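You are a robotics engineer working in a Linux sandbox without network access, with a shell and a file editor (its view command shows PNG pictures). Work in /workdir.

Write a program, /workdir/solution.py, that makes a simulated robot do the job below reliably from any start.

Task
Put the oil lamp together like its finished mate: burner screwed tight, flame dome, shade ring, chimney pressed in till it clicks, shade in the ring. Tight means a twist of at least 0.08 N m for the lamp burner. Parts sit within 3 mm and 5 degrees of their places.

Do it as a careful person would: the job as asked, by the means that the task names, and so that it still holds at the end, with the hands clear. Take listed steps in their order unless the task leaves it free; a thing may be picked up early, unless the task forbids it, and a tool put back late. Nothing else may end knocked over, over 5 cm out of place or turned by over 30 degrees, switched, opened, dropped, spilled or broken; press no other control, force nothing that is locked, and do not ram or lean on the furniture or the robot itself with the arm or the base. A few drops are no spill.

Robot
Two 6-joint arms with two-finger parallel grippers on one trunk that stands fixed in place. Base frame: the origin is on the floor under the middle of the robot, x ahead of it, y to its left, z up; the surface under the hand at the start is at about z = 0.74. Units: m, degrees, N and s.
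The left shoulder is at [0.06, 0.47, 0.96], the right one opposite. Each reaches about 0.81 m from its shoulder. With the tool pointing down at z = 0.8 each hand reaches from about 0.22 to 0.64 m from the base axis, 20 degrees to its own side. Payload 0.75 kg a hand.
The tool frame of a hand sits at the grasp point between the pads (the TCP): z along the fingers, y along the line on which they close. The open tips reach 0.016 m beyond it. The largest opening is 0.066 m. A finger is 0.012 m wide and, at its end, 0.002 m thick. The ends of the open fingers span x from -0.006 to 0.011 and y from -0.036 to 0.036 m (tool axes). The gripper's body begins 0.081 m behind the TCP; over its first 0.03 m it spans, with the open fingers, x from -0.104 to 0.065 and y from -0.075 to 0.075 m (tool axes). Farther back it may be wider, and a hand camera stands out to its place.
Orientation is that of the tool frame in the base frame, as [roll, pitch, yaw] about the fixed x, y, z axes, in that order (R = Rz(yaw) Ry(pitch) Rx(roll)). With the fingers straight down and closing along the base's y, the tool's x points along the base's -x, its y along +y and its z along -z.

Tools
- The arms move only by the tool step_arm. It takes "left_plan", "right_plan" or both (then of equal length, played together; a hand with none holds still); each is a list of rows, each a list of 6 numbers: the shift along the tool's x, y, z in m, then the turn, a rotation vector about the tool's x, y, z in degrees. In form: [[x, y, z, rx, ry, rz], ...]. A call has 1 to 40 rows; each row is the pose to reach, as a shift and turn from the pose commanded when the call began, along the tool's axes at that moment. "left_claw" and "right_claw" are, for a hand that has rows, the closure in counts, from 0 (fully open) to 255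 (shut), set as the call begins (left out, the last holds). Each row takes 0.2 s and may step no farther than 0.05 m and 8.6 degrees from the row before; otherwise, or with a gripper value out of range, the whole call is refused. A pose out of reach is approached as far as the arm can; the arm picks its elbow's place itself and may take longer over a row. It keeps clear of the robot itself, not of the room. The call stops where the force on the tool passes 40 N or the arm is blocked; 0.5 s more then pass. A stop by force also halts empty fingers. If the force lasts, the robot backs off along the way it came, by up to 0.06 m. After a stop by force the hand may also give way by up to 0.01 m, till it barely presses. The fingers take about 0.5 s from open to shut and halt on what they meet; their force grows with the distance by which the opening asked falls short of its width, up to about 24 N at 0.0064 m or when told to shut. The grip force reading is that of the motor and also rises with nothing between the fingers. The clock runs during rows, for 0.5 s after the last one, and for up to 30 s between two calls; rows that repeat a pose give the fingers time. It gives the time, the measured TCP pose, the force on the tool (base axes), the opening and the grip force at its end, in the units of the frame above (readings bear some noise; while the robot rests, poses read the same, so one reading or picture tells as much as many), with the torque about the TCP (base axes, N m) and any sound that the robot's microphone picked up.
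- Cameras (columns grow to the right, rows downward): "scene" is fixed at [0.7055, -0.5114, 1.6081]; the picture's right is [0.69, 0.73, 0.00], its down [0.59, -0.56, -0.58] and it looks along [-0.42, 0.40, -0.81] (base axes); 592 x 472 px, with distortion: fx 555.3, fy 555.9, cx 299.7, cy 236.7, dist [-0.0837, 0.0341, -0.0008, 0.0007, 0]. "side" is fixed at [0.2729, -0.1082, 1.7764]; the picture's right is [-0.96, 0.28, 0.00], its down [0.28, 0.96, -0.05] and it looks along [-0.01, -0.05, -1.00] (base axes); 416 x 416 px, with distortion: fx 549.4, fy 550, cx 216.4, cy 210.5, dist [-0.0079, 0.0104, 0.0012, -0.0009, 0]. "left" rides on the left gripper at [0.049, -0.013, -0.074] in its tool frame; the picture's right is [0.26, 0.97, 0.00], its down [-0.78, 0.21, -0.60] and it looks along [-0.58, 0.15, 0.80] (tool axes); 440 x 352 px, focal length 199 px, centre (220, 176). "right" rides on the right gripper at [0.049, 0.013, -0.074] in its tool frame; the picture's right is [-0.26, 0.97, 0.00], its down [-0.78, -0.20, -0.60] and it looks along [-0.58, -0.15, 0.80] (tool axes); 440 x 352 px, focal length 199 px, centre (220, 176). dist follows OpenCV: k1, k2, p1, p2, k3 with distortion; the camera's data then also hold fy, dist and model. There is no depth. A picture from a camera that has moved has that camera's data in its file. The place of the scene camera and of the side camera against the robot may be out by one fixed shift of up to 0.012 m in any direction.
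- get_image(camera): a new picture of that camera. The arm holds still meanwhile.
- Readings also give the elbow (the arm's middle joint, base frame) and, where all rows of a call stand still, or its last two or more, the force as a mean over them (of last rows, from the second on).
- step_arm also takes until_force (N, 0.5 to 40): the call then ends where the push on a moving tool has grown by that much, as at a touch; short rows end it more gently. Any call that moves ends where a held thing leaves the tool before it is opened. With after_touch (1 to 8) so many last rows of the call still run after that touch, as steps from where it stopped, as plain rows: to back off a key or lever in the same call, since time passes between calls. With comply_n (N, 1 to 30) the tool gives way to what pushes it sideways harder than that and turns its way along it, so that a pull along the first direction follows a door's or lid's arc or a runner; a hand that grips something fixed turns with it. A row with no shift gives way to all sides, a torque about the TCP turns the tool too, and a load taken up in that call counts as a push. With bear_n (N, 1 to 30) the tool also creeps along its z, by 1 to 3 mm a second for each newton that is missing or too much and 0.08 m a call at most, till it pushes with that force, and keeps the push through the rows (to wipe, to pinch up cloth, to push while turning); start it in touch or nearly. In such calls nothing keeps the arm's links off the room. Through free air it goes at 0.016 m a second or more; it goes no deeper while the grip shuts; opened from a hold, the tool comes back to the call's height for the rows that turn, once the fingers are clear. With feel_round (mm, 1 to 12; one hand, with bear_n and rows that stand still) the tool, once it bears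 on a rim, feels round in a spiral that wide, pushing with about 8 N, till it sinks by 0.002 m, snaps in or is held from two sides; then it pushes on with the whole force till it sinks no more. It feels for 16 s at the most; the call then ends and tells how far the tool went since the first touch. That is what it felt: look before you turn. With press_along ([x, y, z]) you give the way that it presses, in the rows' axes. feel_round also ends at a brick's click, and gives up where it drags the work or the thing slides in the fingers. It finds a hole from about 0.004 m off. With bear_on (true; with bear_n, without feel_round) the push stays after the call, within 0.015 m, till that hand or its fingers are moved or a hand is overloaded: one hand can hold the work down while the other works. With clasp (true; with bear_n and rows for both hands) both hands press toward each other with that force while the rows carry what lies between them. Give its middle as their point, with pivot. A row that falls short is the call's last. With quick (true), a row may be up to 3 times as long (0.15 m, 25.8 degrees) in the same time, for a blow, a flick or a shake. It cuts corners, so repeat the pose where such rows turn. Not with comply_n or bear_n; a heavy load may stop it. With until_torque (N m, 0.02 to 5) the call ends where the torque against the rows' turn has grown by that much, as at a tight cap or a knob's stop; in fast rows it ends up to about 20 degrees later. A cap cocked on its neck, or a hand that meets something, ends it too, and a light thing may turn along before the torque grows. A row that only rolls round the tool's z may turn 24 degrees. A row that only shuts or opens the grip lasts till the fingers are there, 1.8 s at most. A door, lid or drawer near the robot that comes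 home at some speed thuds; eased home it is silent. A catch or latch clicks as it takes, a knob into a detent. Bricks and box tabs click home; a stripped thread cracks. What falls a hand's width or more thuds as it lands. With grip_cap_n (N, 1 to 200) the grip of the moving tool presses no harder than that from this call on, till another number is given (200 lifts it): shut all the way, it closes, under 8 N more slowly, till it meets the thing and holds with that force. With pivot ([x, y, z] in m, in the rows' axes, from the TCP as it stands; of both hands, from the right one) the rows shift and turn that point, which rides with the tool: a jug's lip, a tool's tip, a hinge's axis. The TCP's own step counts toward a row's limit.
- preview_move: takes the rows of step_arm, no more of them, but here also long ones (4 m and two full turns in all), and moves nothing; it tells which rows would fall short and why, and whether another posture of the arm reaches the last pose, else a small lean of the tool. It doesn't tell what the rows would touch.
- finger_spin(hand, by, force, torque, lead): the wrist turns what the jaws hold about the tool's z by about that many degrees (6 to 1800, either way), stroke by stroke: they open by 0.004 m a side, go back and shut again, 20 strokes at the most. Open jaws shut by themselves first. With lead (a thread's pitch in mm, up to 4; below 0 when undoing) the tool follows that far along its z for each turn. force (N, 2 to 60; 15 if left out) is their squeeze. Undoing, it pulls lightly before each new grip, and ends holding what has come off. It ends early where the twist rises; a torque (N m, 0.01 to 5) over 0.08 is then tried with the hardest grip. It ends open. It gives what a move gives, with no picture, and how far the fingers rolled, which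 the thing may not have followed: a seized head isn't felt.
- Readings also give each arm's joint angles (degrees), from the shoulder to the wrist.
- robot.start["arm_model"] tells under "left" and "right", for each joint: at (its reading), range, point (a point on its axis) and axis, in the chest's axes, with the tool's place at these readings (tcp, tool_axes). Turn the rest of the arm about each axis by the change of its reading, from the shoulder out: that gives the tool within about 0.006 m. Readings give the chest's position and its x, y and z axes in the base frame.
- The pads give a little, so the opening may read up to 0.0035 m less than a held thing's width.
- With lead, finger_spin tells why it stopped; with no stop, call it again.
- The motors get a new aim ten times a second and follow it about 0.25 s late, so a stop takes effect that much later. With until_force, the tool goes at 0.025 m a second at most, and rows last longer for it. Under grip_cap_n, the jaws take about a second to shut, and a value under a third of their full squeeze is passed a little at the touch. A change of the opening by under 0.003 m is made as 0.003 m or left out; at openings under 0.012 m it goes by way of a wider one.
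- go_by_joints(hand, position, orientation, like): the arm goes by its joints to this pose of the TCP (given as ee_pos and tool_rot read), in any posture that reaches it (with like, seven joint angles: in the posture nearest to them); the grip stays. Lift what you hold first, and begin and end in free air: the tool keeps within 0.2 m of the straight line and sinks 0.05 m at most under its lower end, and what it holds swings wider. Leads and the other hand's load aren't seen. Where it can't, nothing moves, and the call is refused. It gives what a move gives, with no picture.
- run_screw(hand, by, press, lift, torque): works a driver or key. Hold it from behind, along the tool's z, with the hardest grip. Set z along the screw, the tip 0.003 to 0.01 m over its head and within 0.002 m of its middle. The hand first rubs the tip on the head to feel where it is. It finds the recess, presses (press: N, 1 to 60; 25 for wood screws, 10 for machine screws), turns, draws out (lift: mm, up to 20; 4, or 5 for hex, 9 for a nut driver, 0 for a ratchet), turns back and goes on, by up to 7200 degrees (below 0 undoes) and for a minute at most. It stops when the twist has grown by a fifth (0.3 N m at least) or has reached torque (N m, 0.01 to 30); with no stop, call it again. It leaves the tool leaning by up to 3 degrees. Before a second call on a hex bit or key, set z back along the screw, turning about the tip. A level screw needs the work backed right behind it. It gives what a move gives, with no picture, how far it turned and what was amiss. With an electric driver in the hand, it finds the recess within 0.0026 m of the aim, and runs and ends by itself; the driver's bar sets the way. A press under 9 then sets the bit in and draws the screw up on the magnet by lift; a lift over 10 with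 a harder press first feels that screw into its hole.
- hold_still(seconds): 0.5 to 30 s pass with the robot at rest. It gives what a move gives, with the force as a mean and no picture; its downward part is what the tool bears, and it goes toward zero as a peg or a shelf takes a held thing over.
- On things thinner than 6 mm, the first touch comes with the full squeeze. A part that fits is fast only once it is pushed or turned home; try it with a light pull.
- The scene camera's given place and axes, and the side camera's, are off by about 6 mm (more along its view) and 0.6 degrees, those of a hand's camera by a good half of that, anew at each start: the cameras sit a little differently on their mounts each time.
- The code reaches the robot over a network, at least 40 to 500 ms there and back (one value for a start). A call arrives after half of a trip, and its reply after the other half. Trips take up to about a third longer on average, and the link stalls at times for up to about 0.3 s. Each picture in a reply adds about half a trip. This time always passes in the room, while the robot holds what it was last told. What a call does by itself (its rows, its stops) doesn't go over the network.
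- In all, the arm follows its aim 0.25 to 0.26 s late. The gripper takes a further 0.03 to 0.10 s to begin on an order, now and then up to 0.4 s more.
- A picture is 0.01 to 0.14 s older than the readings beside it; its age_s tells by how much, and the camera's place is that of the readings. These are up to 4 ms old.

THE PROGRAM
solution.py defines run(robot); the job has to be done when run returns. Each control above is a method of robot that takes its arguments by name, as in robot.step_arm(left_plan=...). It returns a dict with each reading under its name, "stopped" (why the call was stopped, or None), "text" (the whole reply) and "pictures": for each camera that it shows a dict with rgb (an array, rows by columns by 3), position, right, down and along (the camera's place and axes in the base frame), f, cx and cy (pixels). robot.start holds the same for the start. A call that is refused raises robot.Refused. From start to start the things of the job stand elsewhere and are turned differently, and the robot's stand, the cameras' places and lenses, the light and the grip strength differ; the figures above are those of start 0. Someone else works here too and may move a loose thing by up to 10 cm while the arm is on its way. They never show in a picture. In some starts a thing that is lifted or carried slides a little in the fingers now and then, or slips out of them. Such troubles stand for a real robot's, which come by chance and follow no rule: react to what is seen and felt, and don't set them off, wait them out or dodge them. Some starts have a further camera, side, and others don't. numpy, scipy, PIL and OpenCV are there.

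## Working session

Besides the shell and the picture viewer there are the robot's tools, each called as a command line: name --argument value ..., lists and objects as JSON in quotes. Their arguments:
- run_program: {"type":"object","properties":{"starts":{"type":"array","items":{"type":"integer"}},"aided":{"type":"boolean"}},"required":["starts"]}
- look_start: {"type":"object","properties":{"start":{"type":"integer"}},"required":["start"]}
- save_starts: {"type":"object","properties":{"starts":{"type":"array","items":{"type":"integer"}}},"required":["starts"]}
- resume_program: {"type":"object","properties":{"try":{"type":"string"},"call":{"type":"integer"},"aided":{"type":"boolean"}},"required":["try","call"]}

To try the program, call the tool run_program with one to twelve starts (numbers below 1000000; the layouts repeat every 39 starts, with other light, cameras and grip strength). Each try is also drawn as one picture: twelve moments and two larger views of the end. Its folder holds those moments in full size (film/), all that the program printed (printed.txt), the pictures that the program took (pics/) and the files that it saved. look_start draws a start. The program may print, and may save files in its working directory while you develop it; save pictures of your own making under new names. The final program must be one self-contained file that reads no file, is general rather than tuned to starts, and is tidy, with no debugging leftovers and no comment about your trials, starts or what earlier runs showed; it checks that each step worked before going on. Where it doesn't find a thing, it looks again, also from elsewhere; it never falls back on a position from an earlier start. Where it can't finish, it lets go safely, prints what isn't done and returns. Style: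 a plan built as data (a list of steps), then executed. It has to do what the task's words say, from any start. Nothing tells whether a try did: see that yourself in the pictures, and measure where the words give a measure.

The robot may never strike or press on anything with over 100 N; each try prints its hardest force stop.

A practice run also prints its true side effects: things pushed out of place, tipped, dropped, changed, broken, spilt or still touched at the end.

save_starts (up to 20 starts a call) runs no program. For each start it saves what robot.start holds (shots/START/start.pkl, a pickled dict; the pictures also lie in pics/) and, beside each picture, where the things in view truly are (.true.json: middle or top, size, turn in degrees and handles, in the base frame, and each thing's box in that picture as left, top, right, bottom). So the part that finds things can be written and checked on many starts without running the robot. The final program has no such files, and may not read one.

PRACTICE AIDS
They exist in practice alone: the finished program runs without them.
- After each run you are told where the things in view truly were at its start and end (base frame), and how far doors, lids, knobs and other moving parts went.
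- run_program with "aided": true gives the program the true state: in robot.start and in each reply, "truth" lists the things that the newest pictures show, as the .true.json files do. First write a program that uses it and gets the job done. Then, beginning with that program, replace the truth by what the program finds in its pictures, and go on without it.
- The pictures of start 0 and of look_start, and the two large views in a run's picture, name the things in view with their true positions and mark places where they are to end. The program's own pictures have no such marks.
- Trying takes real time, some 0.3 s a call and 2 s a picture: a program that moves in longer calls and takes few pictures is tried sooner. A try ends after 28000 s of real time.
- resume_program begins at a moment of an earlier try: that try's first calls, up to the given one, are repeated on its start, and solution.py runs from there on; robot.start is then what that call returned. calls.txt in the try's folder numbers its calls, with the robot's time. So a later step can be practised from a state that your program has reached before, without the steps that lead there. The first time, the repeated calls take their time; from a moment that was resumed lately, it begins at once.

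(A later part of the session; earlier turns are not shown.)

```bash
cd /workdir; cat src/s1_base.py src/s4_arm.py
```

```text
"""Puts an oil lamp together: burner, flame dome, shade ring, chimney and shade.

The parts are solids of revolution whose outlines are fitted in the pictures. One Kalman filter
holds their poses together with the errors of the arms and cameras, so that every picture also
calibrates the robot. PLAN, at the end of the file, lists the steps; run() works through it.
Lengths are in m and angles in degrees, but for twists (rad) and the drawn profiles (mm).
"""
import copy
import itertools
from collections.abc import Callable
from contextlib import suppress
from dataclasses import dataclass, replace

import cv2
import numpy as np
from scipy.spatial.transform import Rotation

TABLE = 0.74
HANDS = ('left', 'right')
X, Y, Z = np.eye(3)
norm = np.linalg.norm


# ---------------------------------------------------------------- geometry

def unit(v):
    return v / np.maximum(norm(v, axis=-1, keepdims=True), 1e-12)


def ramp(x, low, high):
    return np.clip((x - low) / (high - low), 0, 1)


def spin(axis, degrees):
    return cv2.Rodrigues(axis * np.radians(degrees))[0]


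def angle(a, b):
    return np.degrees(np.arccos(np.clip(unit(a) @ unit(b), -1, 1)))


def pose(place=(0, 0, 0), axes=None):
    frame = np.eye(4)
    frame[:3, 3] = place
    if axes is not None:
        frame[:3, :3] = axes
    return frame


def inverse(frame):
    return pose(-frame[:3, 3] @ frame[:3, :3], frame[:3, :3].T)


def carry(frame, points):
    return np.asarray(points) @ frame[:3, :3].T + frame[:3, 3]


def shifted(frame, by):
    return pose(frame[:3, 3] + by, frame[:3, :3])


def nudged(frame, twist):
    """The frame shifted by twist[:3] and turned about its own origin by twist[3:]."""
    return pose(frame[:3, 3] + twist[:3], cv2.Rodrigues(twist[3:])[0] @ frame[:3, :3])


def change(a, b):
    """The twist that nudges frame a onto frame b."""
    turn = Rotation.from_matrix(b[:3, :3] @ a[:3, :3].T).as_rotvec()
    return np.concatenate([b[:3, 3] - a[:3, 3], turn])


def spread(mm, degrees):
    """The covariance of a twist with these standard deviations."""
    sigma = np.concatenate([np.ones(3) * mm / 1000, np.ones(3) * np.radians(degrees)])
    return np.diag(sigma ** 2)


# ---------------------------------------------------------------- the arms' build

SHOULDER = {'left': np.array([0.06, 0.47, 0.96]), 'right': np.array([0.06, -0.47, 0.96])}
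MIRROR = {'left': -1, 'right': 1}
UPPER_ARM, FOREARM, WRIST_TO_TCP = np.array([0.05955, 0, 0.3]), 0.3, 0.1997
JOINT_LOW = np.array([-40, -95, 16, -165, -100, -168])
JOINT_HIGH = np.array([125, 68.5, 172, 165, 121, 168])
ROBOT_FRONT, ROBOT_TOP = 0.175, 0.845
OPEN = 0.066
FINGERTIP = np.array([0.004, 0, 0.016])
# Cuts through a finger: z, least x, most x, outer face (mm from the pad).
FINGER = np.array([[16, -0.8, 8.8, 2.7], [-20, -13.4, 16.3, 17.5], [-45, -20, 23, 29],
                   [-75, -20, 23, 28]]) / 1000


def chain(hand, q):
    """The elbow, the wrist and the tool's frame at joint angles q."""
    side = MIRROR[hand]
    axes = spin(Z, side * q[0]) @ spin(Y, q[1])
    elbow = SHOULDER[hand] + axes @ UPPER_ARM
    axes = axes @ spin(Y, q[2] - 90)
    wrist = elbow + axes[:, 0] * FOREARM
    axes = axes @ spin(X, side * q[3]) @ spin(Y, q[4]) @ spin(X, side * q[5]) @ spin(Y, 90)
    return elbow, wrist, pose(wrist + axes[:, 2] * WRIST_TO_TCP, axes)


def forward(hand, q):
    return chain(hand, q)[2]


def outreach(hand, q):
    """How far out from the shoulder the hand's weight hangs."""
    _, wrist, tool = chain(hand, q)
    return norm(((wrist + tool[:3, 3]) / 2 - SHOULDER[hand])[:2])


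def postures(hand, tool):
    """The joint angles, for both ways of the wrist, that put the tool at this frame."""
    side, upper = MIRROR[hand], norm(UPPER_ARM)
    wrist = tool[:3, 3] - tool[:3, 2] * WRIST_TO_TCP - SHOULDER[hand]
    far = norm(wrist)
    if not 0.05 < far < upper + FOREARM:
        return []
    swing, rise, crook, lean, bend = np.degrees([
        np.arctan2(wrist[1], wrist[0]), np.arcsin(wrist[2] / far),
        np.arctan2(UPPER_ARM[0], UPPER_ARM[2]),
        np.arccos((upper ** 2 + far ** 2 - FOREARM ** 2) / (2 * upper * far)),
        np.arccos((upper ** 2 + FOREARM ** 2 - far ** 2) / (2 * upper * FOREARM))])
    q2, q3 = 90 - rise - lean - crook, 180 - bend + crook
    m = (spin(Z, swing) @ spin(Y, q2 + q3 - 90)).T @ tool[:3, :3] @ spin(Y, -90)
    found = []
    for way in (1, -1):
        q4, q5, q6 = np.degrees([np.arctan2(way * m[1, 0], -way * m[2, 0]),
                                 way * np.arccos(np.clip(m[0, 0], -1, 1)),
                                 np.arctan2(way * m[0, 1], way * m[0, 2])])
        found.append(np.array([side * swing, q2, q3, side * q4, q5, side * q6]))
    return found


def posture_near(hand, tool, near):
    found = [near + (q - near + 180) % 360 - 180 for q in postures(hand, tool)]
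    return min(found, key=lambda q: norm(q - near), default=None)


def leeway(q, bend=0):
    """How many degrees a posture keeps from the joints' ends, a straight wrist and the elbow's least bend."""
    return min((q - JOINT_LOW).min(), (JOINT_HIGH - q).min(), abs(q[4]) - 14, q[2] - bend)


def box_points(x, y, z, step=0.016):
    ticks = [np.linspace(a, b, int((b - a) / step) + 2) for a, b in (x, y, z)]
    points = np.stack(np.meshgrid(*ticks), -1).reshape(-1, 3)
    return points[((points == points.min(0)) | (points == points.max(0))).any(1)]


GRIPPER_BOXES = [((-0.03, 0.035), (-0.075, 0.075), (-0.125, -0.078)),
                 ((0.03, 0.085), (-0.036, 0.036), (-0.125, -0.06)),
                 ((-0.104, -0.03), (-0.03, 0.03), (-0.135, -0.085)),
                 ((-0.036, 0.036), (-0.036, 0.036), (-0.235, -0.125))]
GRIPPER = np.vstack([box_points(*box) for box in GRIPPER_BOXES])


def finger_cuts(gap, heights):
    """The corners of both fingers at these heights along the tool: [finger, cut, corner, xyz]."""
    low, high, outer = (np.interp(-heights, -FINGER[:, 0], FINGER[:, k]) for k in (1, 2, 3))
    corners = np.stack([np.stack([x, gap / 2 + y * outer, heights], -1)
                        for x in (low, high) for y in (0, 1)], 1)
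    return np.stack([corners, corners * [1, -1, 1]])


# ---------------------------------------------------------------- moving

PARKED = np.array([0.0, -42, 132, 0, 85, 0])
CLUTTER_TOP = TABLE + 0.04
STIFFNESS = np.array([43, 265, 227, 10.4, 37, 10.4])
SLOW_END = (0.01, 0.006, 0.003, 0.0015, 0.0005, 0)


def clearance(points, obstacles, floor):
    """How far points keep from the floor, the robot's stand and the obstacles, up to 0.06 m."""
    least = min(points[:, 2].min() - floor, np.maximum(*(points[:, ::2] - [ROBOT_FRONT, ROBOT_TOP]).T).min(), 0.06)
    for shape, back in obstacles:
        local = carry(back, points)
        local = local[norm(local - shape.middle, axis=1) < shape.size + max(least, 0)]
        if len(local):
            least = min(least, shape.distance(local).min())
    return least


def room_at(hand, q, obstacles, gap, load=(), floor=TABLE, grazing=False):
    """The clearance of an arm and its load in a true posture; grazing fingers need only stay above the floor."""
    elbow, wrist, tool = chain(hand, q)
    body = np.vstack([carry(tool, GRIPPER), np.linspace(elbow, wrist, 8)])
    fingers = np.vstack([finger_cuts(gap, np.linspace(0.016, -0.075, 11)).reshape(-1, 3), *load])
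    fingers = carry(tool, fingers)
    below = 0 if grazing and fingers[:, 2].min() > floor else floor
    return min(clearance(body, obstacles, floor), clearance(fingers, obstacles, below))


class Trouble(Exception):
    """A step did not go as it should; it may be tried again."""


class Arms:
    """Moves the arms to true poses, making up for the joints' friction, and takes the pictures."""

    def __init__(self, robot):
        self.robot, self.world = robot, World()
        self.cameras = [camera for camera in ('scene', 'side') if camera in robot.start['pictures']]
        self.read(robot.start)
        self.command = dict(self.world.joints)
        self.in_step, self.sounds = dict.fromkeys(HANDS, False), ''
        self.learnt = {hand: np.zeros((2, 6)) for hand in HANDS}
        self.lag = {hand: np.zeros(6) for hand in HANDS}

    def read(self, reply):
        self.reply = reply
        for hand in HANDS:
            q = np.delete(reply[f'{hand}_joint angles'], 2)
            axes = Rotation.from_euler('xyz', reply[f'{hand}_tool_rot'], degrees=True).as_matrix()
            fine = posture_near(hand, pose(reply[f'{hand}_ee_pos'], axes), q)
            self.world.joints[hand] = q if fine is None or abs(fine - q).max() > 0.3 else (q + fine) / 2
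            self.world.gap[hand] = reply[f'{hand}_finger_gap']

    def call(self, control, **arguments):
        self.read(getattr(self.robot, control)(**arguments))
        self.sounds += str(self.reply.get('heard') or '')
        return self.reply

    def heard_click(self):
        return 'click' in self.sounds or 'snap' in self.sounds

    def feel(self, hand):
        """Makes sure that the fingers still have their part."""
        name, world = self.held(hand), self.world
        if name and not HOLDS[name].gaps[0] < world.gap[hand] < HOLDS[name].gaps[1]:
            world.lay(name, world.frame(name), ON_TABLE)
            world.lose(name)
            raise Trouble(f'the {name} is not between the fingers')

    def picture(self, camera):
        return self.world.view(camera, self.robot.get_image(camera=camera)['pictures'][camera])

    def held(self, hand):
        return next((name for name, body in self.world.bodies.items() if body.parent == hand), None)

    # The joints stop short of their command, by more where they lift the arm.

    def lags(self, hand, q):
        """Reading less command for each joint, after it has gone down (row 0) or up (row 1) in angle."""
        usual = [[0.15, 4.0 * outreach(hand, q), 0.9, 0.2, 0.22, 0.2], [-0.15, 0.28, 0.12, -0.2, -0.22, -0.2]]
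        return usual + self.learnt[hand]

    def resume(self, hand):
        """After a stop, the robot commands the pose that the arm has got to."""
        self.lag[hand] = np.zeros(6)
        self.command[hand] = self.world.joints[hand]
        self.in_step[hand] = False

    def send(self, hand, commands, **options):
        """Plays commanded postures as rows; returns why the robot stopped, if it did."""
        frames = [forward(hand, self.command[hand])]
        for q in commands:
            twist = change(frames[-1], forward(hand, q))
            roll = norm(twist[:3]) < 1e-6 and norm(np.cross(twist[3:], frames[-1][:3, 2])) < 1e-6
            count = int(max(norm(twist[:3]) / 0.045, np.degrees(norm(twist[3:])) / (22 if roll else 8))) + 1
            frames += [nudged(frames[-1], twist * k / count) for k in range(1, count + 1)]
        self.command[hand] = commands[-1]
        for first in range(0, len(frames) - 1, 40):
            rows = [change(np.eye(4), inverse(frames[first]) @ frame) for frame in frames[first + 1:first + 41]]
            plan = [[*map(float, row[:3]), *map(float, np.degrees(row[3:]))] for row in rows]
            reply = self.call('step_arm', **{f'{hand}_plan': plan}, **options)
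            self.in_step[hand] &= 'out of reach' not in reply['text']
            if reply['stopped']:
                self.resume(hand)
                break
        self.feel(hand)
        return reply['stopped']

    def follow(self, hand, path, learn=False):
        """Goes through true postures, each joint commanded ahead by its lag; may learn from what it misses.

        A joint that turns back takes up its play before the arm goes on."""
        commands, last = [], self.world.joints[hand]
        moved = np.zeros(6, int)
        for q in path:
            q = q - self.world.offsets(hand, q - self.world.offsets(hand, q))
            going = abs(q - last) > 0.04
            moved = np.where(going, np.sign(q - last), moved).astype(int)
            lag = np.where(moved, self.lags(hand, q)[(moved + 1) // 2, range(6)], self.lag[hand])
            stages = [last] if abs(lag - self.lag[hand]).max() > 0.35 else []
            last, self.lag[hand] = np.where(going, q, last), lag
            commands += [np.where(moved, stage - lag, self.command[hand]) for stage in stages + [last]]
        stop = self.send(hand, commands)
        if learn and not stop:
            miss = np.clip(self.world.joints[hand] - last, -0.6, 0.6)
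            self.learnt[hand][(moved + 1) // 2, range(6)] += 0.2 * miss * abs(moved)
        return stop

    def line(self, hand, *goals, step=0.015):
        """The true postures along straight lines from where the tool is, with a slow end."""
        start, path = self.world.frame(hand), [self.world.posture(hand)]
        for goal in goals:
            twist = change(start, goal)
            length = max(norm(twist[:3]), np.degrees(norm(twist[3:])) * step / 6, 1e-6)
            ending = [left for left in SLOW_END if left < 0.7 * length] if goal is goals[-1] else [0]
            for left in [*np.linspace(length, ending[0], int((length - ending[0]) / step) + 2)[1:-1], *ending]:
                q = posture_near(hand, nudged(start, twist * (1 - left / length)), path[-1])
                if q is None or leeway(q) < -6:
                    raise Trouble('a straight move leaves the reach of the arm')
                path.append(q)
            start = goal
        return path[1:]

    def free_move(self, hand, path, learn=True):
        """Follows a path through free air."""
        if not self.in_step[hand]:
            self.jump(hand, self.world.joints[hand] - self.lags(hand, self.world.joints[hand]).mean(0))
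        stop = self.follow(hand, path, learn)
        if stop:
            raise Trouble(f'the {hand} arm was stopped: {stop}')

    def slide(self, hand, *goals):
        self.free_move(hand, self.line(hand, *goals))

    def settle(self, hand, goal, point, within=0.0008, height=0.002):
        """Brings a point of the tool to its place in the goal, within so much sideways and in height.

        The shoulder and the elbow have the most play, so the tool always comes from above, and the
        last bit sideways is made up by the base and the wrist."""
        for slack in np.linspace(1, 3, 10):
            now = self.world.frame(hand)
            off, turn = carry(goal, point) - carry(now, point), change(now, goal)[3:]
            aside, askew = norm(off[:2]), np.degrees(norm(turn))
            if aside < within * slack and abs(off[2]) < height * slack ** 0.5 and askew < 1.5:
                return
            if off[2] < -0.005:
                self.slide(hand, shifted(goal, Z * min(height, 0.001)))
            elif off[2] > height or aside > 0.004 or askew > 1.5:
                self.slide(hand, shifted(goal, Z * 0.007), shifted(goal, Z * min(height, 0.001)))
            elif off[2] < -height:
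                self.slide(hand, shifted(now, off * [1, 1, 0.8] if aside > within else Z * off[2] * 0.8))
            else:
                self.trim(hand, point, off, turn)
        if norm(carry(goal, point) - carry(self.world.frame(hand), point)) > 0.005:
            raise Trouble(f'the {hand} arm does not get to its place')

    def trim(self, hand, point, off, turn):
        q, now = self.world.posture(hand), self.world.frame(hand) @ pose(point)
        weights = np.array([1, 1, 0.2, 0.04, 0.04, 0.02])
        slopes = np.array([change(now, forward(hand, q + e * 0.01) @ pose(point)) * 100 * weights
                           for e in np.eye(6)]).T
        wanted, options = np.concatenate([off, turn]) * weights, []
        for joints in ([0], [3], [4], [2], [0, 4], [3, 4], [0, 3], [0, 2]):
            steps = np.zeros(6)
            steps[joints] = np.linalg.lstsq(slopes[:, joints], wanted, rcond=None)[0]
            play = sum(norm(slopes[:, j]) ** 2 * (0.3 if j == 2 else 0.08) ** 2 for j in joints)
            options.append((norm(slopes @ steps - wanted) ** 2 + play + 1e-7 * norm(steps) ** 2, steps))
        steps = min(options, key=lambda option: option[0])[1]
        self.free_move(hand, [q + steps * share for share in (0.4, 0.7, 0.9, 1)])

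    def jump(self, hand, q):
        """Goes by the joints to a read posture, where the robot allows it; that puts the command in step."""
        goal = forward(hand, q)
        turned = Rotation.from_matrix(goal[:3, :3]).as_euler('xyz', degrees=True)
        try:
            reply = self.call('go_by_joints', hand=hand, position=goal[:3, 3].tolist(),
                              orientation=turned.tolist(), like=np.insert(q, 2, 0).tolist())
        except self.robot.Refused:
            return
        if reply['stopped']:
            self.resume(hand)
            raise Trouble(f"the {hand} arm was stopped: {reply['stopped']}")
        self.command[hand], self.lag[hand], self.in_step[hand] = q, self.world.joints[hand] - q, True
        self.feel(hand)

    def press(self, hand, force, point):
        """Commands each joint so far beyond its reading that a point of the tool pushes straight down."""
        q = self.world.joints[hand]
        heights = np.array([carry(forward(hand, q + e * 0.01), point)[2] for e in np.eye(6)])
        levers = (carry(forward(hand, q), point)[2] - heights) / np.radians(0.01)
        down, up = self.lags(hand, q)
        self.lag[hand] = down + (up - down) * ramp(levers, -0.03, 0.03)
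        goal = q - self.lag[hand] + np.degrees(force * levers / STIFFNESS)
        return self.send(hand, np.linspace(self.command[hand], goal, 6)[1:])

    def grip(self, hand, gap):
        counts = int(np.clip(round(255 * (1 - gap / OPEN)), 0, 255))
        self.call('step_arm', **{f'{hand}_plan': [[0] * 6] * 3, f'{hand}_claw': counts})
        if self.reply['stopped']:
            self.resume(hand)
        self.feel(hand)

    # Keeping clear of things.

    def load(self, hand):
        name = self.held(hand)
        return [carry(self.world.within(name, hand), self.world.bodies[name].shape.points())] if name else []

    def travel(self, hand, goal):
        """Goes to a true posture, lifting the arm from the shoulder as far as is needed to pass over things."""
        start, obstacles, load = self.world.posture(hand), self.world.obstacles(), self.load(hand)

        def room(q, floor=TABLE):
            return room_at(hand, q, obstacles, self.world.gap[hand], load, floor)

        def between(a, b):
            return list(np.linspace(a, b, int(max(abs(b - a) / [3, 3, 3, 7, 6, 7])) + 2)[1:])

        ends, options = [room(start), room(goal)], []
        for lifts in sorted(itertools.product((0, 6, 12, 20, 30, 45, 60), repeat=2), key=sum):
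            a, b = (q - np.eye(6)[1] * min(lift, q[1] - JOINT_LOW[1]) for q, lift in zip((start, goal), lifts))
            legs = between(start, a), between(a, b), between(b, goal)
            near = max(norm(forward(hand, q)[:2, 3] - forward(hand, a)[:2, 3]) for q in legs[1]) < 0.05
            wanted = min(0.03, 0.7 * min(ends)) if near else 0.035
            spare = min(min(room(q, TABLE if near else CLUTTER_TOP) for q in legs[1] + [a]) - wanted,
                        *(min(map(room, leg)) - min(0.015, 0.6 * end, end) for leg, end in zip(legs[::2], ends)))
            options.append((spare, legs))
            if spare >= 0:
                break
        spare, legs = max(options, key=lambda option: option[0])
        if spare < -0.012:
            raise Trouble('there is no clear way for the arm')
        path = [q for leg, a in zip(legs, (start, legs[0][-1], legs[1][-1])) if norm(leg[-1] - a) > 0.01 for q in leg]
        if path:
            self.free_move(hand, path, learn=False)

    def park(self, hand):
        if norm(self.world.posture(hand) - PARKED) > 12:
            self.travel(hand, PARKED)
```

```bash
cd /workdir; cat src/s5_plan.py; cat dev/e15.py; cat dev/short.sh; bash dev/short.sh runs/054_start9 | cut -c1-200 | tail -60
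```

```text
# ---------------------------------------------------------------- choosing hands, grasps and places

@dataclass(frozen=True)
class Hold:
    """How a part is handled."""
    height: float           # on its axis, at which the fingers take it
    gaps: tuple             # the least and the most that the opening reads with the part in it
    opening: float          # of the fingers as they go round it
    leans: tuple = ()       # of the tool against its axis as it goes onto the lamp, the best first
    rises: tuple = ()       # above its seat, at which it is lined up with the lamp
    waists: tuple = ()      # where on its axis it is taken when it lies, the best first
    bend: float = 0.0       # that the elbow needs under its weight, or the force reading stops the arm
    depth: float = 0.0      # behind the fingertips, at which the pads meet it if it is held by a thin flange


HOLDS = {
    'font': Hold(0.088, (0.023, 0.034), 0.046, bend=48),
    'burner': Hold(0.016, (0.035, 0.051), OPEN, (0,), (0.011,), (0.026,), depth=0.009),
    'dome': Hold(0.014, (0.019, 0.029), 0.042, (20, 10, 30, 0, 40), (0.021, 0.012), (0.011,)),
    'ring': Hold(0.002, (0.044, 0.055), 0.062, (20, 10, 30, 0, 40), (0.025, 0.015)),
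    'chimney': Hold(0.086, (0.02, 0.045), 0.041, (10, 20, 0, 30), (0.033, 0.018), (0.087, 0.099, 0.008)),
    'shade': Hold(0.0605, (0.044, 0.056), OPEN, (20, 30, 10, 40, 0), (0.124, 0.016)),
}
PARTS = tuple(SEAT)
LEANS = (10, 20, 0, 30, 40, 50, 60)
SLANTS = (30, 22, 38, 10, 0, -15, -30, -45, 48)
ROLLS = (0, 14, -14, 22, -22, 29, -29, 38, -38, 48, -48)
TURNS = range(0, 360, 15)
CLEAR_TURNS = {'ring': range(30, 360, 60), 'burner': [turn for turn in TURNS if (turn + 45) % 180 <= 90]}
TOO_DEAR, DEAD_END = 2.0, 20
FONT_OUTREACH = 0.53


@dataclass
class Way:
    """A way to take or to put a part: the tool's frame in the part's, the part's frame, the posture above it."""
    cost: float = np.inf
    hand: str = None
    grasp: np.ndarray = None
    frame: np.ndarray = None
    posture: np.ndarray = None

    def plus(self, cost):
        return replace(self, cost=self.cost + cost)


def cheapest(ways):
    return min(ways, key=lambda way: way.cost, default=Way())


def upright_grasp(name, lean, turn):
    hold, axes = HOLDS[name], spin(Z, turn) @ spin(Y, 180 - lean)
    height = hold.height if hold.depth else hold.height + 0.003 * np.sin(np.radians(lean))
    return pose(Z * height - axes @ (FINGERTIP - Z * hold.depth), axes)


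def lying_grasps(waist, lean, roll=0):
    """The tool's two frames across a lying part, rolled about its axis from straight above."""
    both = (spin(Z, roll + 90 - 90 * way) @ spin(Y, 180 - way * lean) for way in (1, -1))
    return [pose(Z * waist - axes @ (FINGERTIP - Z * (0.004 if roll else 0.008)), axes) for axes in both]


def lean_of(grasp):
    """How far the tool leans against a part's axis: above zero with the camera on the lower side."""
    return np.degrees(np.arctan2(-grasp[2, 0], -grasp[2, 2]))


def turned(frame):
    return [frame @ pose(axes=spin(Z, turn)) for turn in TURNS]


class Planner:
    """Weighs the ways in which the arms can take the parts and put them somewhere."""

    def __init__(self, world):
        self.world, self.outlooks = world, {}

    def best(self, hand, name, pairs, rise, obstacles, roll=0):
        """The best of these (frame, grasp) pairs to come down to from so far above, with the wrist near a roll."""
        now, bend, options, best = self.world.posture(hand), HOLDS[name].bend, [], Way()
        for frame, grasp in pairs:
            for first in postures(hand, shifted(frame @ grasp, Z * rise)):
                last = posture_near(hand, frame @ grasp, first) if leeway(first, bend) > 0 else None
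                if last is not None and leeway(last) > 0 and first[4] * last[4] > 0 and abs(last - first).max() < 45:
                    cost = 0.002 * (abs(first - now).max() + abs(first[5] - roll)) + 0.004 * abs(first[3])
                    cost += 0.3 * (first[4] < 0) + ramp(min(leeway(first, bend), leeway(last)), 18, 0) ** 2
                    options.append((Way(cost, hand, grasp, frame, first), last))
        for way, last in sorted(options, key=lambda option: option[0].cost):
            if way.cost < best.cost:
                room = min(room_at(hand, q, obstacles, HOLDS[name].opening, grazing=True)
                           for q in np.linspace(way.posture, last, 3))
                best = cheapest([best, way.plus(2 * ramp(room, 0.025, 0.004) ** 2 if room > 0.004 else np.inf)])
        return best

    def take(self, hand, name, frame, grasps):
        obstacles = self.world.obstacles(name, self.world.bodies[name].parent or name)
        return self.best(hand, name, [(frame, grasp) for grasp in grasps], 0.065, obstacles)

    def take_upright(self, hand, name, frame, lean):
        turns = CLEAR_TURNS.get(name, TURNS) if name in self.world.studied else TURNS
        return self.take(hand, name, frame, [upright_grasp(name, lean, turn) for turn in turns])

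    def takes(self, hand, name):
        """The ways in which a hand can take a part from where it is, the best first."""
        frame, tilt = self.world.frame(name), self.world.tilt(name)
        if tilt < 20:
            ways = [self.take_upright(hand, name, frame, lean).plus(0.15 * rank) for rank, lean in enumerate(LEANS)]
        else:
            ways, rolls = [], {roll: abs(roll) / 20 for roll in ROLLS} if tilt < 160 else dict.fromkeys(TURNS, 0)
            for choice, waist in enumerate(HOLDS[name].waists):
                if cheapest(ways).cost == np.inf:
                    ways = [self.take(hand, name, frame, [grasp]).plus(0.15 * rank + rolls[roll] + choice)
                            for rank, slant in enumerate(SLANTS) for roll in rolls
                            for grasp in lying_grasps(waist, tilt - slant, roll)]
        return sorted((way for way in ways if way.cost < np.inf), key=lambda way: way.cost)

    def onto_lamp(self, hand, name, grasp, font):
        if not -12 < lean_of(grasp) < max(HOLDS[name].leans) + 12:
            return Way()
        return self.best(hand, name, [(seat, grasp) for seat in turned(font @ pose(Z * SEAT[name]))],
                         HOLDS[name].rises[0] + 0.025, self.world.obstacles(name, 'font'),
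                         -150 * MIRROR[hand] if name == 'burner' else 0)

    def servers(self, name, font):
        """The cost of putting a part on the lamp, for each hand and lean with which it can be done."""
        costs = {(hand, lean): self.onto_lamp(hand, name, upright_grasp(name, lean, 0), font).cost + 0.2 * rank
                 for hand in HANDS for rank, lean in enumerate(HOLDS[name].leans)}
        return {key: cost for key, cost in costs.items() if cost < TOO_DEAR}

    def viewpoint(self, hand, target, turns=TURNS):
        """A posture between the shoulders in which a hand's camera sees a point from one of these sides."""
        axes = spin(Y, 155)
        tool = pose(-axes @ carry(MOUNT[hand], Z * 0.21), axes)
        frames, wrist = [pose(target, spin(Z, turn)) for turn in turns], carry(tool, -Z * WRIST_TO_TCP)
        pairs = [(frame, tool) for frame in frames if abs(carry(frame, wrist)[1]) < abs(SHOULDER[hand][1])]
        return self.best(hand, 'shade', pairs, 0, self.world.obstacles())

    def workable(self, font):
        """Whether the lamp can be put together with the font at this frame, the wrist turning all round."""
        obstacles = self.world.obstacles('font', 'burner')
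        tools = [seat @ upright_grasp('burner', 0, 0) for seat in turned(font @ pose(Z * SEAT['burner']))]
        return any(cost < 0.9 and all(room_at(hand, q, obstacles, OPEN) > 0.012
                                      for tool in tools for q in postures(hand, tool)[:1])
                   for (hand, _), cost in self.servers('burner', font).items()) and bool(self.servers('shade', font))

    def direct(self, name, frame, servers):
        """The best way to take a standing part such that the same hand can put it on the lamp."""
        best = Way()
        for (hand, lean), cost in sorted(servers.items(), key=lambda item: item[1]):
            if cost < best.cost and angle(frame[:3, 2], Z) < 20:
                best = cheapest([best, self.take_upright(hand, name, frame, lean).plus(cost)])
        return best

    def spots(self, hand, name, servers, shun):
        """Free spots for a part, well apart, each with its cost, the best first."""
        world, options, spots = self.world, [], []
        others = [(world.middle(other), world.bodies[other].shape.size) for other in world.known()
                  if name not in (other, world.bodies[other].parent)]
        for spot in table_grid(0.02, (0.25, 0.58)):
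            room = min((norm((at - spot)[:2]) - size for at, size in others), default=1) - SHAPES[name].radius
            far = {side: max(abs(norm((spot - SHOULDER[side])[:2]) - 0.42) - 0.05, 0) / 0.18 for side in HANDS}
            cost = 2 * ramp(room, 0.08, 0.02) ** 2 + ramp(spot[0], 0.32, 0.22) + norm((world.middle(name) - spot)[:2])
            cost += far[hand] ** 2 + min((far[side] ** 2 for side, _ in servers), default=0)
            if room > 0.02 and world.inland(spot) > -0.015 and (shun is None or norm((shun - spot)[:2]) > 0.16):
                options.append((cost + 0.4 * ramp(world.inland(spot), 0.05, -0.015) ** 2, spot))
        for cost, spot in sorted(options, key=lambda option: option[0]):
            if all(norm(spot - other) > (0.05 if name == 'font' else 0.035) for _, other in spots):
                spots.append((cost, spot))
        return spots[:14]

    def places(self, hand, name, shun=None, short=0):
        """Free places from which a part can go on to the lamp, each as its cost and its frames, the best first.

        A part that can't be turned all the way is let go a little short of its rest, and rocks into it."""
        world, shape, places = self.world, SHAPES[name], []
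        servers = {} if name == 'font' else self.servers(name, world.frame('font'))
        for (cost, spot), lean in itertools.product(self.spots(hand, name, servers, shun), world.rests(name)):
            turns, frame = TURNS, resting(shape, lean, spot)
            if lean:
                grasps = lying_grasps(HOLDS[name].waists[0], lean - SLANTS[0])
                turns = [t for t in TURNS if self.take(hand, name, resting(shape, lean, spot, t), grasps).cost < 0.7]
                cost += 2.6 + abs(lean - RESTS[name][0]) / 30
            elif name != 'font':
                cost += min(self.direct(name, frame, servers).cost, DEAD_END)
            else:
                cost += self.outlook(frame) if len(places) < 5 and norm((spot - SHOULDER[hand])[:2]) < 0.57 else np.inf
            if cost < np.inf:
                places += [(cost + more / 25, [resting(shape, lean + short + more, spot, turn) for turn in turns])
                           for more in ((0, 25) if name in world.upset else (0,))]
        return sorted(places, key=lambda place: place[0])

    def onto_table(self, hand, name, grasp, places):
        best, obstacles = Way(), self.world.obstacles(name)
        from_above = pose(axes=spin(Z, -heading_of(grasp[:3, 2])))
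        for cost, frames in places:
            if cost < best.cost:
                way = self.best(hand, name, [(frame @ from_above, grasp) for frame in frames], 0.04, obstacles)
                best = cheapest([best, way.plus(cost)])
        return best

    def inwards(self, hand):
        """The tool's frame after sliding the held font over free table, near enough for the shoulder to lift it."""
        world, tool, now = self.world, self.world.frame(hand), self.world.posture(hand)
        back, options = unit((SHOULDER[hand] - tool[:3, 3]) * [1, 1, 0]), []
        load = [carry(world.within('font', hand), SHAPES['font'].points())]
        for far, swing in itertools.product(np.linspace(0.02, 0.16, 8), range(-15, 16, 3)):
            goal = pose(SHOULDER[hand], spin(Z, swing)) @ shifted(tool, back * far - SHOULDER[hand])
            q = posture_near(hand, goal, now)
            if q is not None and leeway(q) > -3:
                options.append((max(outreach(hand, q), FONT_OUTREACH) + 0.1 * norm(change(tool, goal)[:3]), goal, q))
        for cost, goal, q in sorted(options, key=lambda option: option[0]):
            if cost < outreach(hand, now) and all(room_at(hand, at, world.obstacles(), world.gap[hand], load, 0) > 0.008
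                                                  for at in np.linspace(now, q, 6)[1:]):
                return goal

    def relay(self, name, shun=None):
        """The best way to take a part in order to set it down where it is handier."""
        best = Way()
        for hand in HANDS:
            takes = self.takes(hand, name)[:10]
            places = self.places(hand, name, shun) if takes else []
            for way in takes:
                if places and way.cost + places[0][0] < best.cost:
                    best = cheapest([best, way.plus(self.onto_table(hand, name, way.grasp, places).cost)])
        return best if best.cost < DEAD_END or name == 'font' else Way()

    def route(self, name):
        """The way to take a part, and whether it can go straight onto the lamp then."""
        way = self.direct(name, self.world.frame(name), self.servers(name, self.world.frame('font')))
        relay = self.relay(name) if way.cost > TOO_DEAR else Way()
        return (relay, False) if relay.cost < way.cost + 1 else (way, True)

    def blocker(self, name):
        """A loose part without which there would be a way for this one."""
        return next((other for other in PARTS[PARTS.index(name) + 1:] if other in self.world.known()
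                     and Planner(self.world.supposing(gone=[other])).route(name)[0].cost < np.inf), None)

    def outlook(self, font):
        """What it will cost to fetch the parts, with the lamp growing at this frame."""
        def cost(name):
            world = self.world.supposing(font, PARTS[:PARTS.index(name)])
            return min(Planner(world).route(name)[0].cost, DEAD_END) / 2

        key = tuple(font[:2, 3].round(3))
        if key not in self.outlooks:
            loose = [name for name in PARTS if name in self.world.known()]
            self.outlooks[key] = sum(map(cost, loose)) if self.workable(font) else np.inf
        return self.outlooks[key]

    def font_should_move(self):
        cost = self.outlook(self.world.frame('font'))
        return cost == np.inf or cost > 5 and self.relay('font').cost < cost

_offer, _bad = Job.offer, []
def _spoil(job, name):
    """first time for the ring: lower it off centre so that it catches on a prong"""
    hand = _offer(job, name)
    if name == 'ring' and not _bad:
        _bad.append(1); w = job.world; held = w.within(name, hand)
        job.arms.settle(hand, job.aim(name, 0.028) @ inverse(held), held[:3, 3])
        x = w.frame(hand)[:3, 0] * [1, 1, 0]; aside = (unit(x) @ w.frame('font')[:3, :3])[:2] * _ASIDE
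        job.arms.settle(hand, job.aim(name, 0.028, aside) @ inverse(held), held[:3, 3])
        job.bring(hand, name, job.aim(name, -0.004, aside)); job.watch(hand); truth(job, 'ring')
        builtins.print('SPOILT', round(job.misfit(name)[2]), 'true', _P.truth['ring']['tilt'], 'lean', round(lean_of(w.within(hand, name))))
        job.check_upright(name)
    return hand
Job.offer = _spoil
del PLAN[6:]
#!/bin/bash
# compact log: short.sh [rundir]
d=${1:-$(ls -d /workdir/runs/* | tail -1)}; [ -d "$d" ] || d=$(ls -d /workdir/runs/$1 2>/dev/null || ls -d /workdir/runs/$1* | head -1)
sed -E "s/  */ /g; s/ step / /; s/\[ /[/g; s/ \]/]/g; s/, 'grip_cap_n': 200//; s/\{'(right|left)_claw': ([0-9]+)\}/claw\2/; s/ [0-9.]+s ([lr]) n=/ \1/; s/ \(the readings are from after the stop\)//; s/ stops so far: [0-9]+, the hardest at [0-9]+ N//; s/(stopped in row [0-9]+[^;]*);.*/\1/; s/, /,/g; s/gap /g/; s/ F \[[^]]*\] \[[^]]*\]//" $d/log.txt
#152 look left ri:0.80/0.7/0 fo:0.78/0.3/0 bu:0.77/0.6/1 sh:0.67/0.1/3 do:0.66/0.8/2 | err fo[-3.7 1.5 0.] do[-3.6 0.7 -0.3]t0.1/0 ri[-4.2 1.4 0.1]t0.4/1 sh[-4.8 0.5 0.5] bu[-3.9 1.2 0.9]t0.4/0
#153 l5 [349.6 -94.5 878.] g46.4
#154 l7 [351.2 -96.8 878.] g46.4
#155 l7 [351.2 -97.1 879.3] g46.4
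#156 l7 [351.7 -97.1 883.5] g46.4
 settle [0.67 0.69 -0.32] [-0.03 -0. 0.21] q [63. 51. 46. -0. 63. 1.]
#157 look left ri:0.80/0.7/1 fo:0.83/0.3/0 bu:0.82/0.7/1 sh:0.55/0.2/2 do:0.72/0.8/2 ch:0.61/0.3/1 | err fo[-3.6 1.5 0.] do[-3.6 0.8 -0.2]t0.1/0 ri[-4.1 1.2 0.4]t0.4/1 sh[-4.6 0.4 0.6] bu[-3.8 1.3 0.8
MARK offered ring 157
#158 l8 [352.5 -96. 893.4] g46.4
#159 l7 [350.7 -97.4 899.3] g46.4
#160 l3 [350.7 -97.6 899.] g46.4
 settle [-0.68 -0.57 2.27] [-0.1 0.14 0.17] q [63. 50. 45. -0. 65. 2.]
#161 l7 [354.2 -101.4 895.1] g46.4
#162 l5 [354.9 -104.3 895.1] g46.4
#163 l5 [353.4 -100.4 889.2] g46.4
#164 l7 [354.7 -102. 890.6] g46.4
#165 l7 [353.5 -102.7 891.6] g46.4
#166 l7 [354.1 -103.4 896.3] g46.4
 settle [-0.02 -0.44 -0.39] [0.06 0.22 -0.12] q [63. 52. 40. -0. 67. 2.]
#167 l10 [354.8 -106.4 878.2] g46.4
 misfit [3.59 -9.14 9.26] 1.1
#168 look left ri:0.74/0.5/0 fo:0.98/0.2/10 bu!:0.09/0.5/-1 sh:0.80/0.4/3 do:0.66/0.5/8 ch:0.74/0.4/9 | err fo[-2.7 3.7 0.] do[-3.6 5. -0.2]t0.1/1 ri[-2.2 1.7 -1.7]t28.3/28 sh[-4.5 0.3 0.6] ch[-3. 0.2
 truth ring [355. -112. 863.] yaw 3.0 tilt 28 ;
PRINT Trouble when I came to set the shade ring on the burner: the ring has turned in the fingers.
>> recover
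#170 l3 claw255 [354.8 -106.5 878.2] g46.4
#171 l11 [357.2 -107. 941.9] g46.4
#172 look left ri:0.73/0.6/0 fo:0.87/0.2/1 ma:0.81/0.2/3 bu:0.82/0.7/5 sh:0.84/0.1/2 do:0.67/0.7/4 | err fo[-2.6 3.2 0.] do[-2.6 3.4 -0.1]t0.1/0 ri[-2.7 2. -1.9]t27.9/28 sh[-4.2 0.2 0.6] bu[-3.2 2.9 0
#173 l16 [360.9 -88.6 919.7] g46.4
#174 look left ri:0.73/0.6/0 bu:0.72/0.6/4 sh:0.52/0.3/3 do:0.79/0.5/1 ch:0.66/0.8/4 | err do[-2.5 3. -0.1]t0.2/0 ri[-3. 1.5 -0.8]t0.9/0 sh[-3.9 0.1 0.6] bu[-3.2 2.4 0.8]t0.3/0 ch[-2.9 -0.4 0.5]
>> align left ring 0.025
#175 l7 [361.7 -89.9 900.2] g46.4
#176 l5 [361.5 -91.2 901.8] g46.4
#177 l5 [361.3 -89.9 896.7] g46.4
 settle [0.47 0.96 2.11] [-0. -0.37 0.12] q [54. 40. 76. 56. 36. -77.]
#178 look left fo:0.80/0.2/0 ri:0.75/0.6/0 bu:0.81/0.4/3 sh:0.76/0.2/1 do:0.85/0.4/1 ch:0.71/0.8/1 | err fo[-2.7 2.5 0.] do[-2.6 2.8 -0.2]t0.2/0 ri[-3.4 2. -0.]t0.5/0 sh[-3.8 0.1 0.6] bu[-3.3 2.2 0.8]
#179 l4 [362.4 -91.5 899.] g46.4
#180 l4 [362.1 -90.9 896.9] g46.4
#181 l3 [361.9 -91.1 896.8] g46.4
 settle [1.1 0.21 2.44] [-0.16 -0.57 0.06] q [54. 40. 76. 57. 36. -77.]
#182 look left fo:0.73/0.2/1 ri:0.74/0.6/0 bu:0.72/0.4/1 sh:0.71/0.2/1 do:0.77/0.4/1 ch:0.76/0.8/2 | err fo[-2.8 2.3 0.] do[-2.7 2.6 -0.2]t0.2/0 ri[-3. 1.7 0.1]t0.7/0 sh[-3.7 0.1 0.6] bu[-3.4 2. 0.8]t
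>> align left ring 0.015
#183 l5 [359.8 -90.8 883.8] g46.4
#184 l4 [361. -91.8 883.9] g46.4
 settle [-0.64 -0.5 -0.36] [-0.04 -0.17 0.33] q [54. 41. 76. 58. 35. -79.]
#185 look left fo:0.75/0.3/1 ri:0.72/0.5/0 bu:0.68/0.2/0 do:0.86/0.7/0 ch:0.76/0.8/1 | err fo[-2.9 2.3 0.] do[-2.8 2.6 -0.2]t0.2/0 ri[-3. 2.1 0.4]t0.3/0 bu[-3.5 2. 0.8]t0.3/0 ch[-2. -0.9 0.5]
MARK offered ring 185
>> sink left ring 0
#186 l7 [362. -92.2 870.3] g46.4
 misfit [0.78 -0.99 1.7] 0.8
>> leave left ring font
#187 l5 [362.1 -92.1 869.9] g46.4
 press 0 moved [0.02 -0.01 0.02 -0.19 -0.14 0.91] lag [0.01 0.35 -0.1 0.09 -0.02 0.98]
#188 l3 claw15 [362.1 -91.5 869.4] g62.4
#189 l9 [360.8 -92.5 914.] g62.8
#190 look left ri:0.73/0.6/0 bu:0.74/0.4/0 sh:0.77/0.3/1 do:0.84/1.0/1 ch:0.72/0.7/0 | err do[-3. 1.8 -0.2]t0.2/0 ri[-3.8 1.7 -0.1]t0.6/0 sh[-3.6 0. 0.6] bu[-2.7 1.3 0.8]t0.3/0 ch[-2. -1. 0.5]
 seat ring [0. -0. 0.]
MARK ring 190
PRINT The lamp is put together.
real 103 cpu 6
```

```bash
cd /workdir; cat dev/harness.py; cat dev/e15a.py | head -5; diff -r src src_ctx10
```

```text
# ======== development harness
import pickle, builtins, time as _time, copy as _copy, traceback, base64, zlib
np.set_printoptions(linewidth=220, suppress=True, precision=2)
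_LOG = open('log.txt', 'w')
def note(*a): builtins.print(*a, file=_LOG, flush=True)
def print(*a): builtins.print(*a); note('PRINT', *a)
_TRUE={'china lamp font':'font','lamp burner':'burner','flame dome':'dome','shade ring':'ring','lamp shade':'shade','lamp chimney':'chimney','finished oil lamp':'mate'}
def _snap(w):
    d = {k: _copy.deepcopy(v) for k, v in w.__dict__.items() if k not in ('bodies', 'options', 'last_fit')}
    d['bodies'] = {n: (b.parent, b.base.copy()) for n, b in w.bodies.items()}
    return d
def _restore(w, d):
    for n, (p, b) in d['bodies'].items(): w.put(n, p, b, np.eye(6))
    w.__dict__.update({k: v for k, v in d.items() if k != 'bodies'})
class _Proxy:
    def __init__(s, robot):
        s.robot, s.start, s.Refused, s.n, s.looks, s.calls, s.truth = robot, robot.start, robot.Refused, _RESUME_AT, [], [], {}
        s.seen(robot.start)
    def seen(s, r):
        s.fresh = {_TRUE[t['name']]: t for t in r.get('truth', []) if t['name'] in _TRUE}; s.truth.update(s.fresh)
        if 'burner' in s.fresh:
            t = s.fresh['burner']; t['centre'] = np.array(t['centre']) - spin(Z, t['yaw']) @ [0.005, 0, 0]
    def __getattr__(s, name):
        def f(**k):
            try: r = getattr(s.robot, name)(**k)
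            except s.Refused as e: note('REFUSED', name, e); raise
            s.n += 1; s.seen(r)
            s.calls.append((s.n, name, k, {a: b for a, b in r.items() if a != 'pictures'}))
            if name == 'get_image': s.pic = (s.n, k['camera'], {a: b for a, b in r['pictures'][k['camera']].items() if a != 'rgb'})
            elif name != 'preview_move':
                h = k.get('hand') or ('left' if 'left_plan' in k else 'right'); extra = {a: b for a, b in k.items() if a not in ('left_plan', 'right_plan', 'position', 'orientation', 'like', 'hand')}
                note(f"#{s.n} {r['time']:.1f}s {name[:4]} {h[0]} n={len(k.get(h + '_plan', []))}", extra or '', (np.array(r[h + '_ee_pos']) * 1e3).round(1), 'gap', round(r[h + '_finger_gap'] * 1e3, 1), 'F', r[h + '_wrist_force'], r[h + '_ft_torque'], *[l for l in r['text'].split('\n') if not l.startswith(('time', 'left_', 'right_', 'chest', 'right joints', 'left joints'))])
            return r
        return f
_RESUME_AT, _STATE = 0, None
def _wrap(cls, name, before=None, after=None):
    old = getattr(cls, name)
    def new(self, *a, **k):
        if before: before(self, *a, **k)
        r = old(self, *a, **k)
        if after: after(self, r, *a, **k)
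        return r
    setattr(cls, name, new)
def _before_view(w, camera, picture):
    if hasattr(_P, 'pic') and 'pic' in _P.__dict__: _P.looks.append((*_P.pic, _snap(w), dict(_P.fresh)))
def _after_track(w, r, view, name):
    if r is not None:
        f = w.last_fit; _T.append(f"{name[:2] if ' ' not in name else 'ms'}{'' if r else '!'}:{f.quality:.2f}/{f.share:.1f}/{w.surprise if f.quality > 0.5 else -1:.0f}" if f.share else name[:2] + ':none')
def _after_observe(w, r, view, *but):
    if but: return
    o = []
    for n, t in _P.fresh.items():
        if n in w.bodies and r.get(n) and n != 'mate': o.append(f"{n[:2]}{((w.middle(n) - t['centre']) * 1e3).round(1)}" + (f"t{angle(w.frame(n)[:3, 2], Z):.1f}/{t['tilt']}" if w.bodies[n].parent or n in w.upset else ''))
    note(f'#{_P.n} look {view.camera}', *_T, '| err', *o); _T.clear()
def _after_search(w, r, name, views, earlier=()): note('search', name, [v.camera for v in [*views, *earlier]], r, np.round(sorted([e for e, f in w.options])[::-1][:3], 2), (w.middle(name).round(3).tolist(), round(w.tilt(name))) if r else '', 'true tilt', _P.truth.get(name, {}).get('tilt'), [(round(float(e), 2), round(angle(f[:3, 2], Z))) for e, f in sorted(w.options, key=lambda o: -o[0])[:6]] if name in w.upset else ''); _T.clear()
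def _after_settle(a, r, hand, goal, point, *x, **k): note('  settle', (carry(a.world.frame(hand), point) - carry(goal, point)) * 1e3, np.degrees(change(goal, a.world.frame(hand))[3:]), 'q', a.world.posture(hand).round(0))
_T = []
_wrap(World, 'view', _before_view); _wrap(World, 'track', None, _after_track); _wrap(World, 'observe', None, _after_observe); _wrap(World, 'search', None, _after_search)
_wrap(World, 'fit_fingers', None, lambda w, r, v: note('fingers', v.camera, r, w.state[w.slot[v.camera, 'mount']][:3] * 1e3))
_wrap(Arms, 'settle', None, _after_settle)
_wrap(World, 'find_turn', None, lambda w, r, v, n: note('turn', n, w.spoke_score.max().round(2), np.median(w.spoke_score).round(2), round(heading_of(w.frame(n)[:3, 0])), _P.truth.get(n, {}).get('yaw', 0)))
for _n in ('pick', 'set_down', 'move', 'align', 'sink', 'regrip', 'leave', 'find', 'inspect', 'take_seated'):
    _wrap(Job, _n, (lambda n: lambda j, *a: note('>>', n, *[(x.hand, round(float(x.cost), 2), round(angle(-x.grasp[:3, 2], Z)), x.posture.round(0).tolist()) if isinstance(x, Way) else x for x in a]) if n != 'find' else None)(_n))
_wrap(Job, 'bring', None, lambda j, r, hand, name, frame: note('  misfit', (j.world.within(name, 'font')[:3, 3] - Z * SEAT.get(name, 0)) * 1e3, round(j.world.tilt(name), 1)) if name != 'font' else None)
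_wrap(Job, 'check_seat', None, lambda j, r, hand, name: note('  seat', name, np.array(j.misfit(name)) * [1e3, 1e3, 1]))
def mark(job, label):
    note('MARK', label, _P.n)
    d = dict(world=_snap(job.world), arms={k: _copy.deepcopy(v) for k, v in job.arms.__dict__.items() if k not in ('robot', 'world', 'reply')}, job={k: _copy.deepcopy(v) for k, v in job.__dict__.items() if k not in ('arms', 'world', 'views', 'view', 'planner')})
    pickle.dump(d, open(f'mark_{_P.n}.pkl', 'wb'))
_run = run
def run(robot):
    global _P
    _P = _Proxy(robot); t = _time.time()
    try: (globals().get('experiment') or _run)(_P)
    except Exception: note(traceback.format_exc()); builtins.print(traceback.format_exc()[-300:])
    finally:
        pickle.dump((_P.looks, _P.calls), open('looks.pkl', 'wb')); note('real', round(_time.time() - t), 'cpu', round(_time.process_time()))

def truth(job, *names, cam='scene'):
    _P.get_image(camera=cam); note('  truth', *[f"{n} {(np.array(_P.fresh[n]['centre']) * 1e3).round(1)} yaw {_P.fresh[n]['yaw']} tilt {_P.fresh[n]['tilt']} {({k: v for k, v in _P.fresh[n].items() if k not in ('name', 'centre', 'size', 'yaw', 'tilt', 'foot_top_z', 'box')}) or ''};" for n in names if n in _P.fresh])

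_wrap(Arms, 'press', lambda a, h, f, p: setattr(a, '_q0', a.world.joints[h]), lambda a, r, h, f, p: note('  press', f, 'moved', a.world.joints[h] - a._q0, 'lag', a.world.joints[h] - a.command[h]))
_wrap(World, 'search_lamp', None, lambda w, r, name, views: (note('search_lamp', name, r, np.round(sorted([e for e, f in w.options])[::-1][:3], 2), (w.within(name, 'font')[:3, 3] - Z * SEAT[name]) * 1e3 if r else '', w.tilt(name) if r else ''), _T.clear()))
_wrap(Job, 'recover', lambda j: note('>> recover'))
def _attempt(job, step, troubled=False, old=Job.attempt):
    if step.words in job.__dict__.setdefault('done', set()): return True
    note('STEP', step.words); ok = old(job, step, troubled)
    if ok: job.done.add(step.words); mark(job, step.part)
    return ok
Job.attempt = _attempt
def _job_init(job, robot, old=Job.__init__):
    if _STATE: robot.start.setdefault('pictures', {})
    old(job, robot)
    if _STATE:
        d = pickle.loads(zlib.decompress(base64.b64decode(_STATE))); _restore(job.world, d['world']); job.arms.__dict__.update(d['arms']); job.__dict__.update(d['job'])
Job.__init__ = _job_init
_wrap(Job, 'offer', None, lambda j, r, name: mark(j, 'offered ' + name))

_wrap(Job, 'inspect', None, lambda j, r, name: note('  inspected', *[f"{n}{np.array(j.misfit(n)) * [1e3, 1e3, 1]}" for n in PARTS if n in j.world.bodies and j.world.bodies[n].parent == 'font']))
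_wrap(World, 'anchor', None, lambda w, r, v: (note('anchor', v.camera, r, np.degrees(w.state[w.slot[v.camera, 'joints']])), _T.clear()))

_offer, _bad = Job.offer, []
def _spoil(job, name):
    """first time for the ring: lower it off centre so that it catches on a prong"""
    hand = _offer(job, name)
diff -r src/s5_plan.py src_ctx10/s5_plan.py
22c22
<     'ring': Hold(0.002, (0.044, 0.055), 0.062, (20, 10, 30, 0, 40), (0.025, 0.015)),
---
>     'ring': Hold(0.002, (0.044, 0.055), 0.062, (20, 10, 30, 0, 40), (0.025,)),
173c173
<     def places(self, hand, name, shun=None, short=0):
---
>     def places(self, hand, name, shun=None):
176c176
<         A part that can't be turned all the way is let go a little short of its rest, and rocks into it."""
---
>         A toppled part that can't be turned all the way is let go a little short of its rest, and rocks into it."""
190,191c190,191
<                 places += [(cost + more / 25, [resting(shape, lean + short + more, spot, turn) for turn in turns])
<                            for more in ((0, 25) if name in world.upset else (0,))]
---
>                 places += [(cost + short / 25, [resting(shape, lean + short, spot, turn) for turn in turns])
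>                            for short in ((0, 25) if name in world.upset else (0,))]
diff -r src/s6_job.py src_ctx10/s6_job.py
212c212
<         """Sets a held part down on a free place; on its edge, if it has turned too far in the fingers."""
---
>         """Sets a held part down on a free place."""
214,218c214,215
<         for short in (0, 15, 30, 45, 60):
<             way = planner.onto_table(hand, name, world.within(hand, name), planner.places(hand, name, shun, short))
<             if way.cost < np.inf:
<                 break
<         else:
---
>         way = planner.onto_table(hand, name, world.within(hand, name), planner.places(hand, name, shun))
>         if way.cost == np.inf:
306,309d302
<     def check_upright(self, name):
<         if self.misfit(name)[2] > 10:
<             raise Trouble(f'the {name} has turned in the fingers')
< 
319d311
<             self.check_upright(name)
340c332,333
<             self.check_upright(name)
---
>             if self.misfit(name)[2] > 10:
>                 raise Trouble(f'the {name} has turned in the fingers')
```

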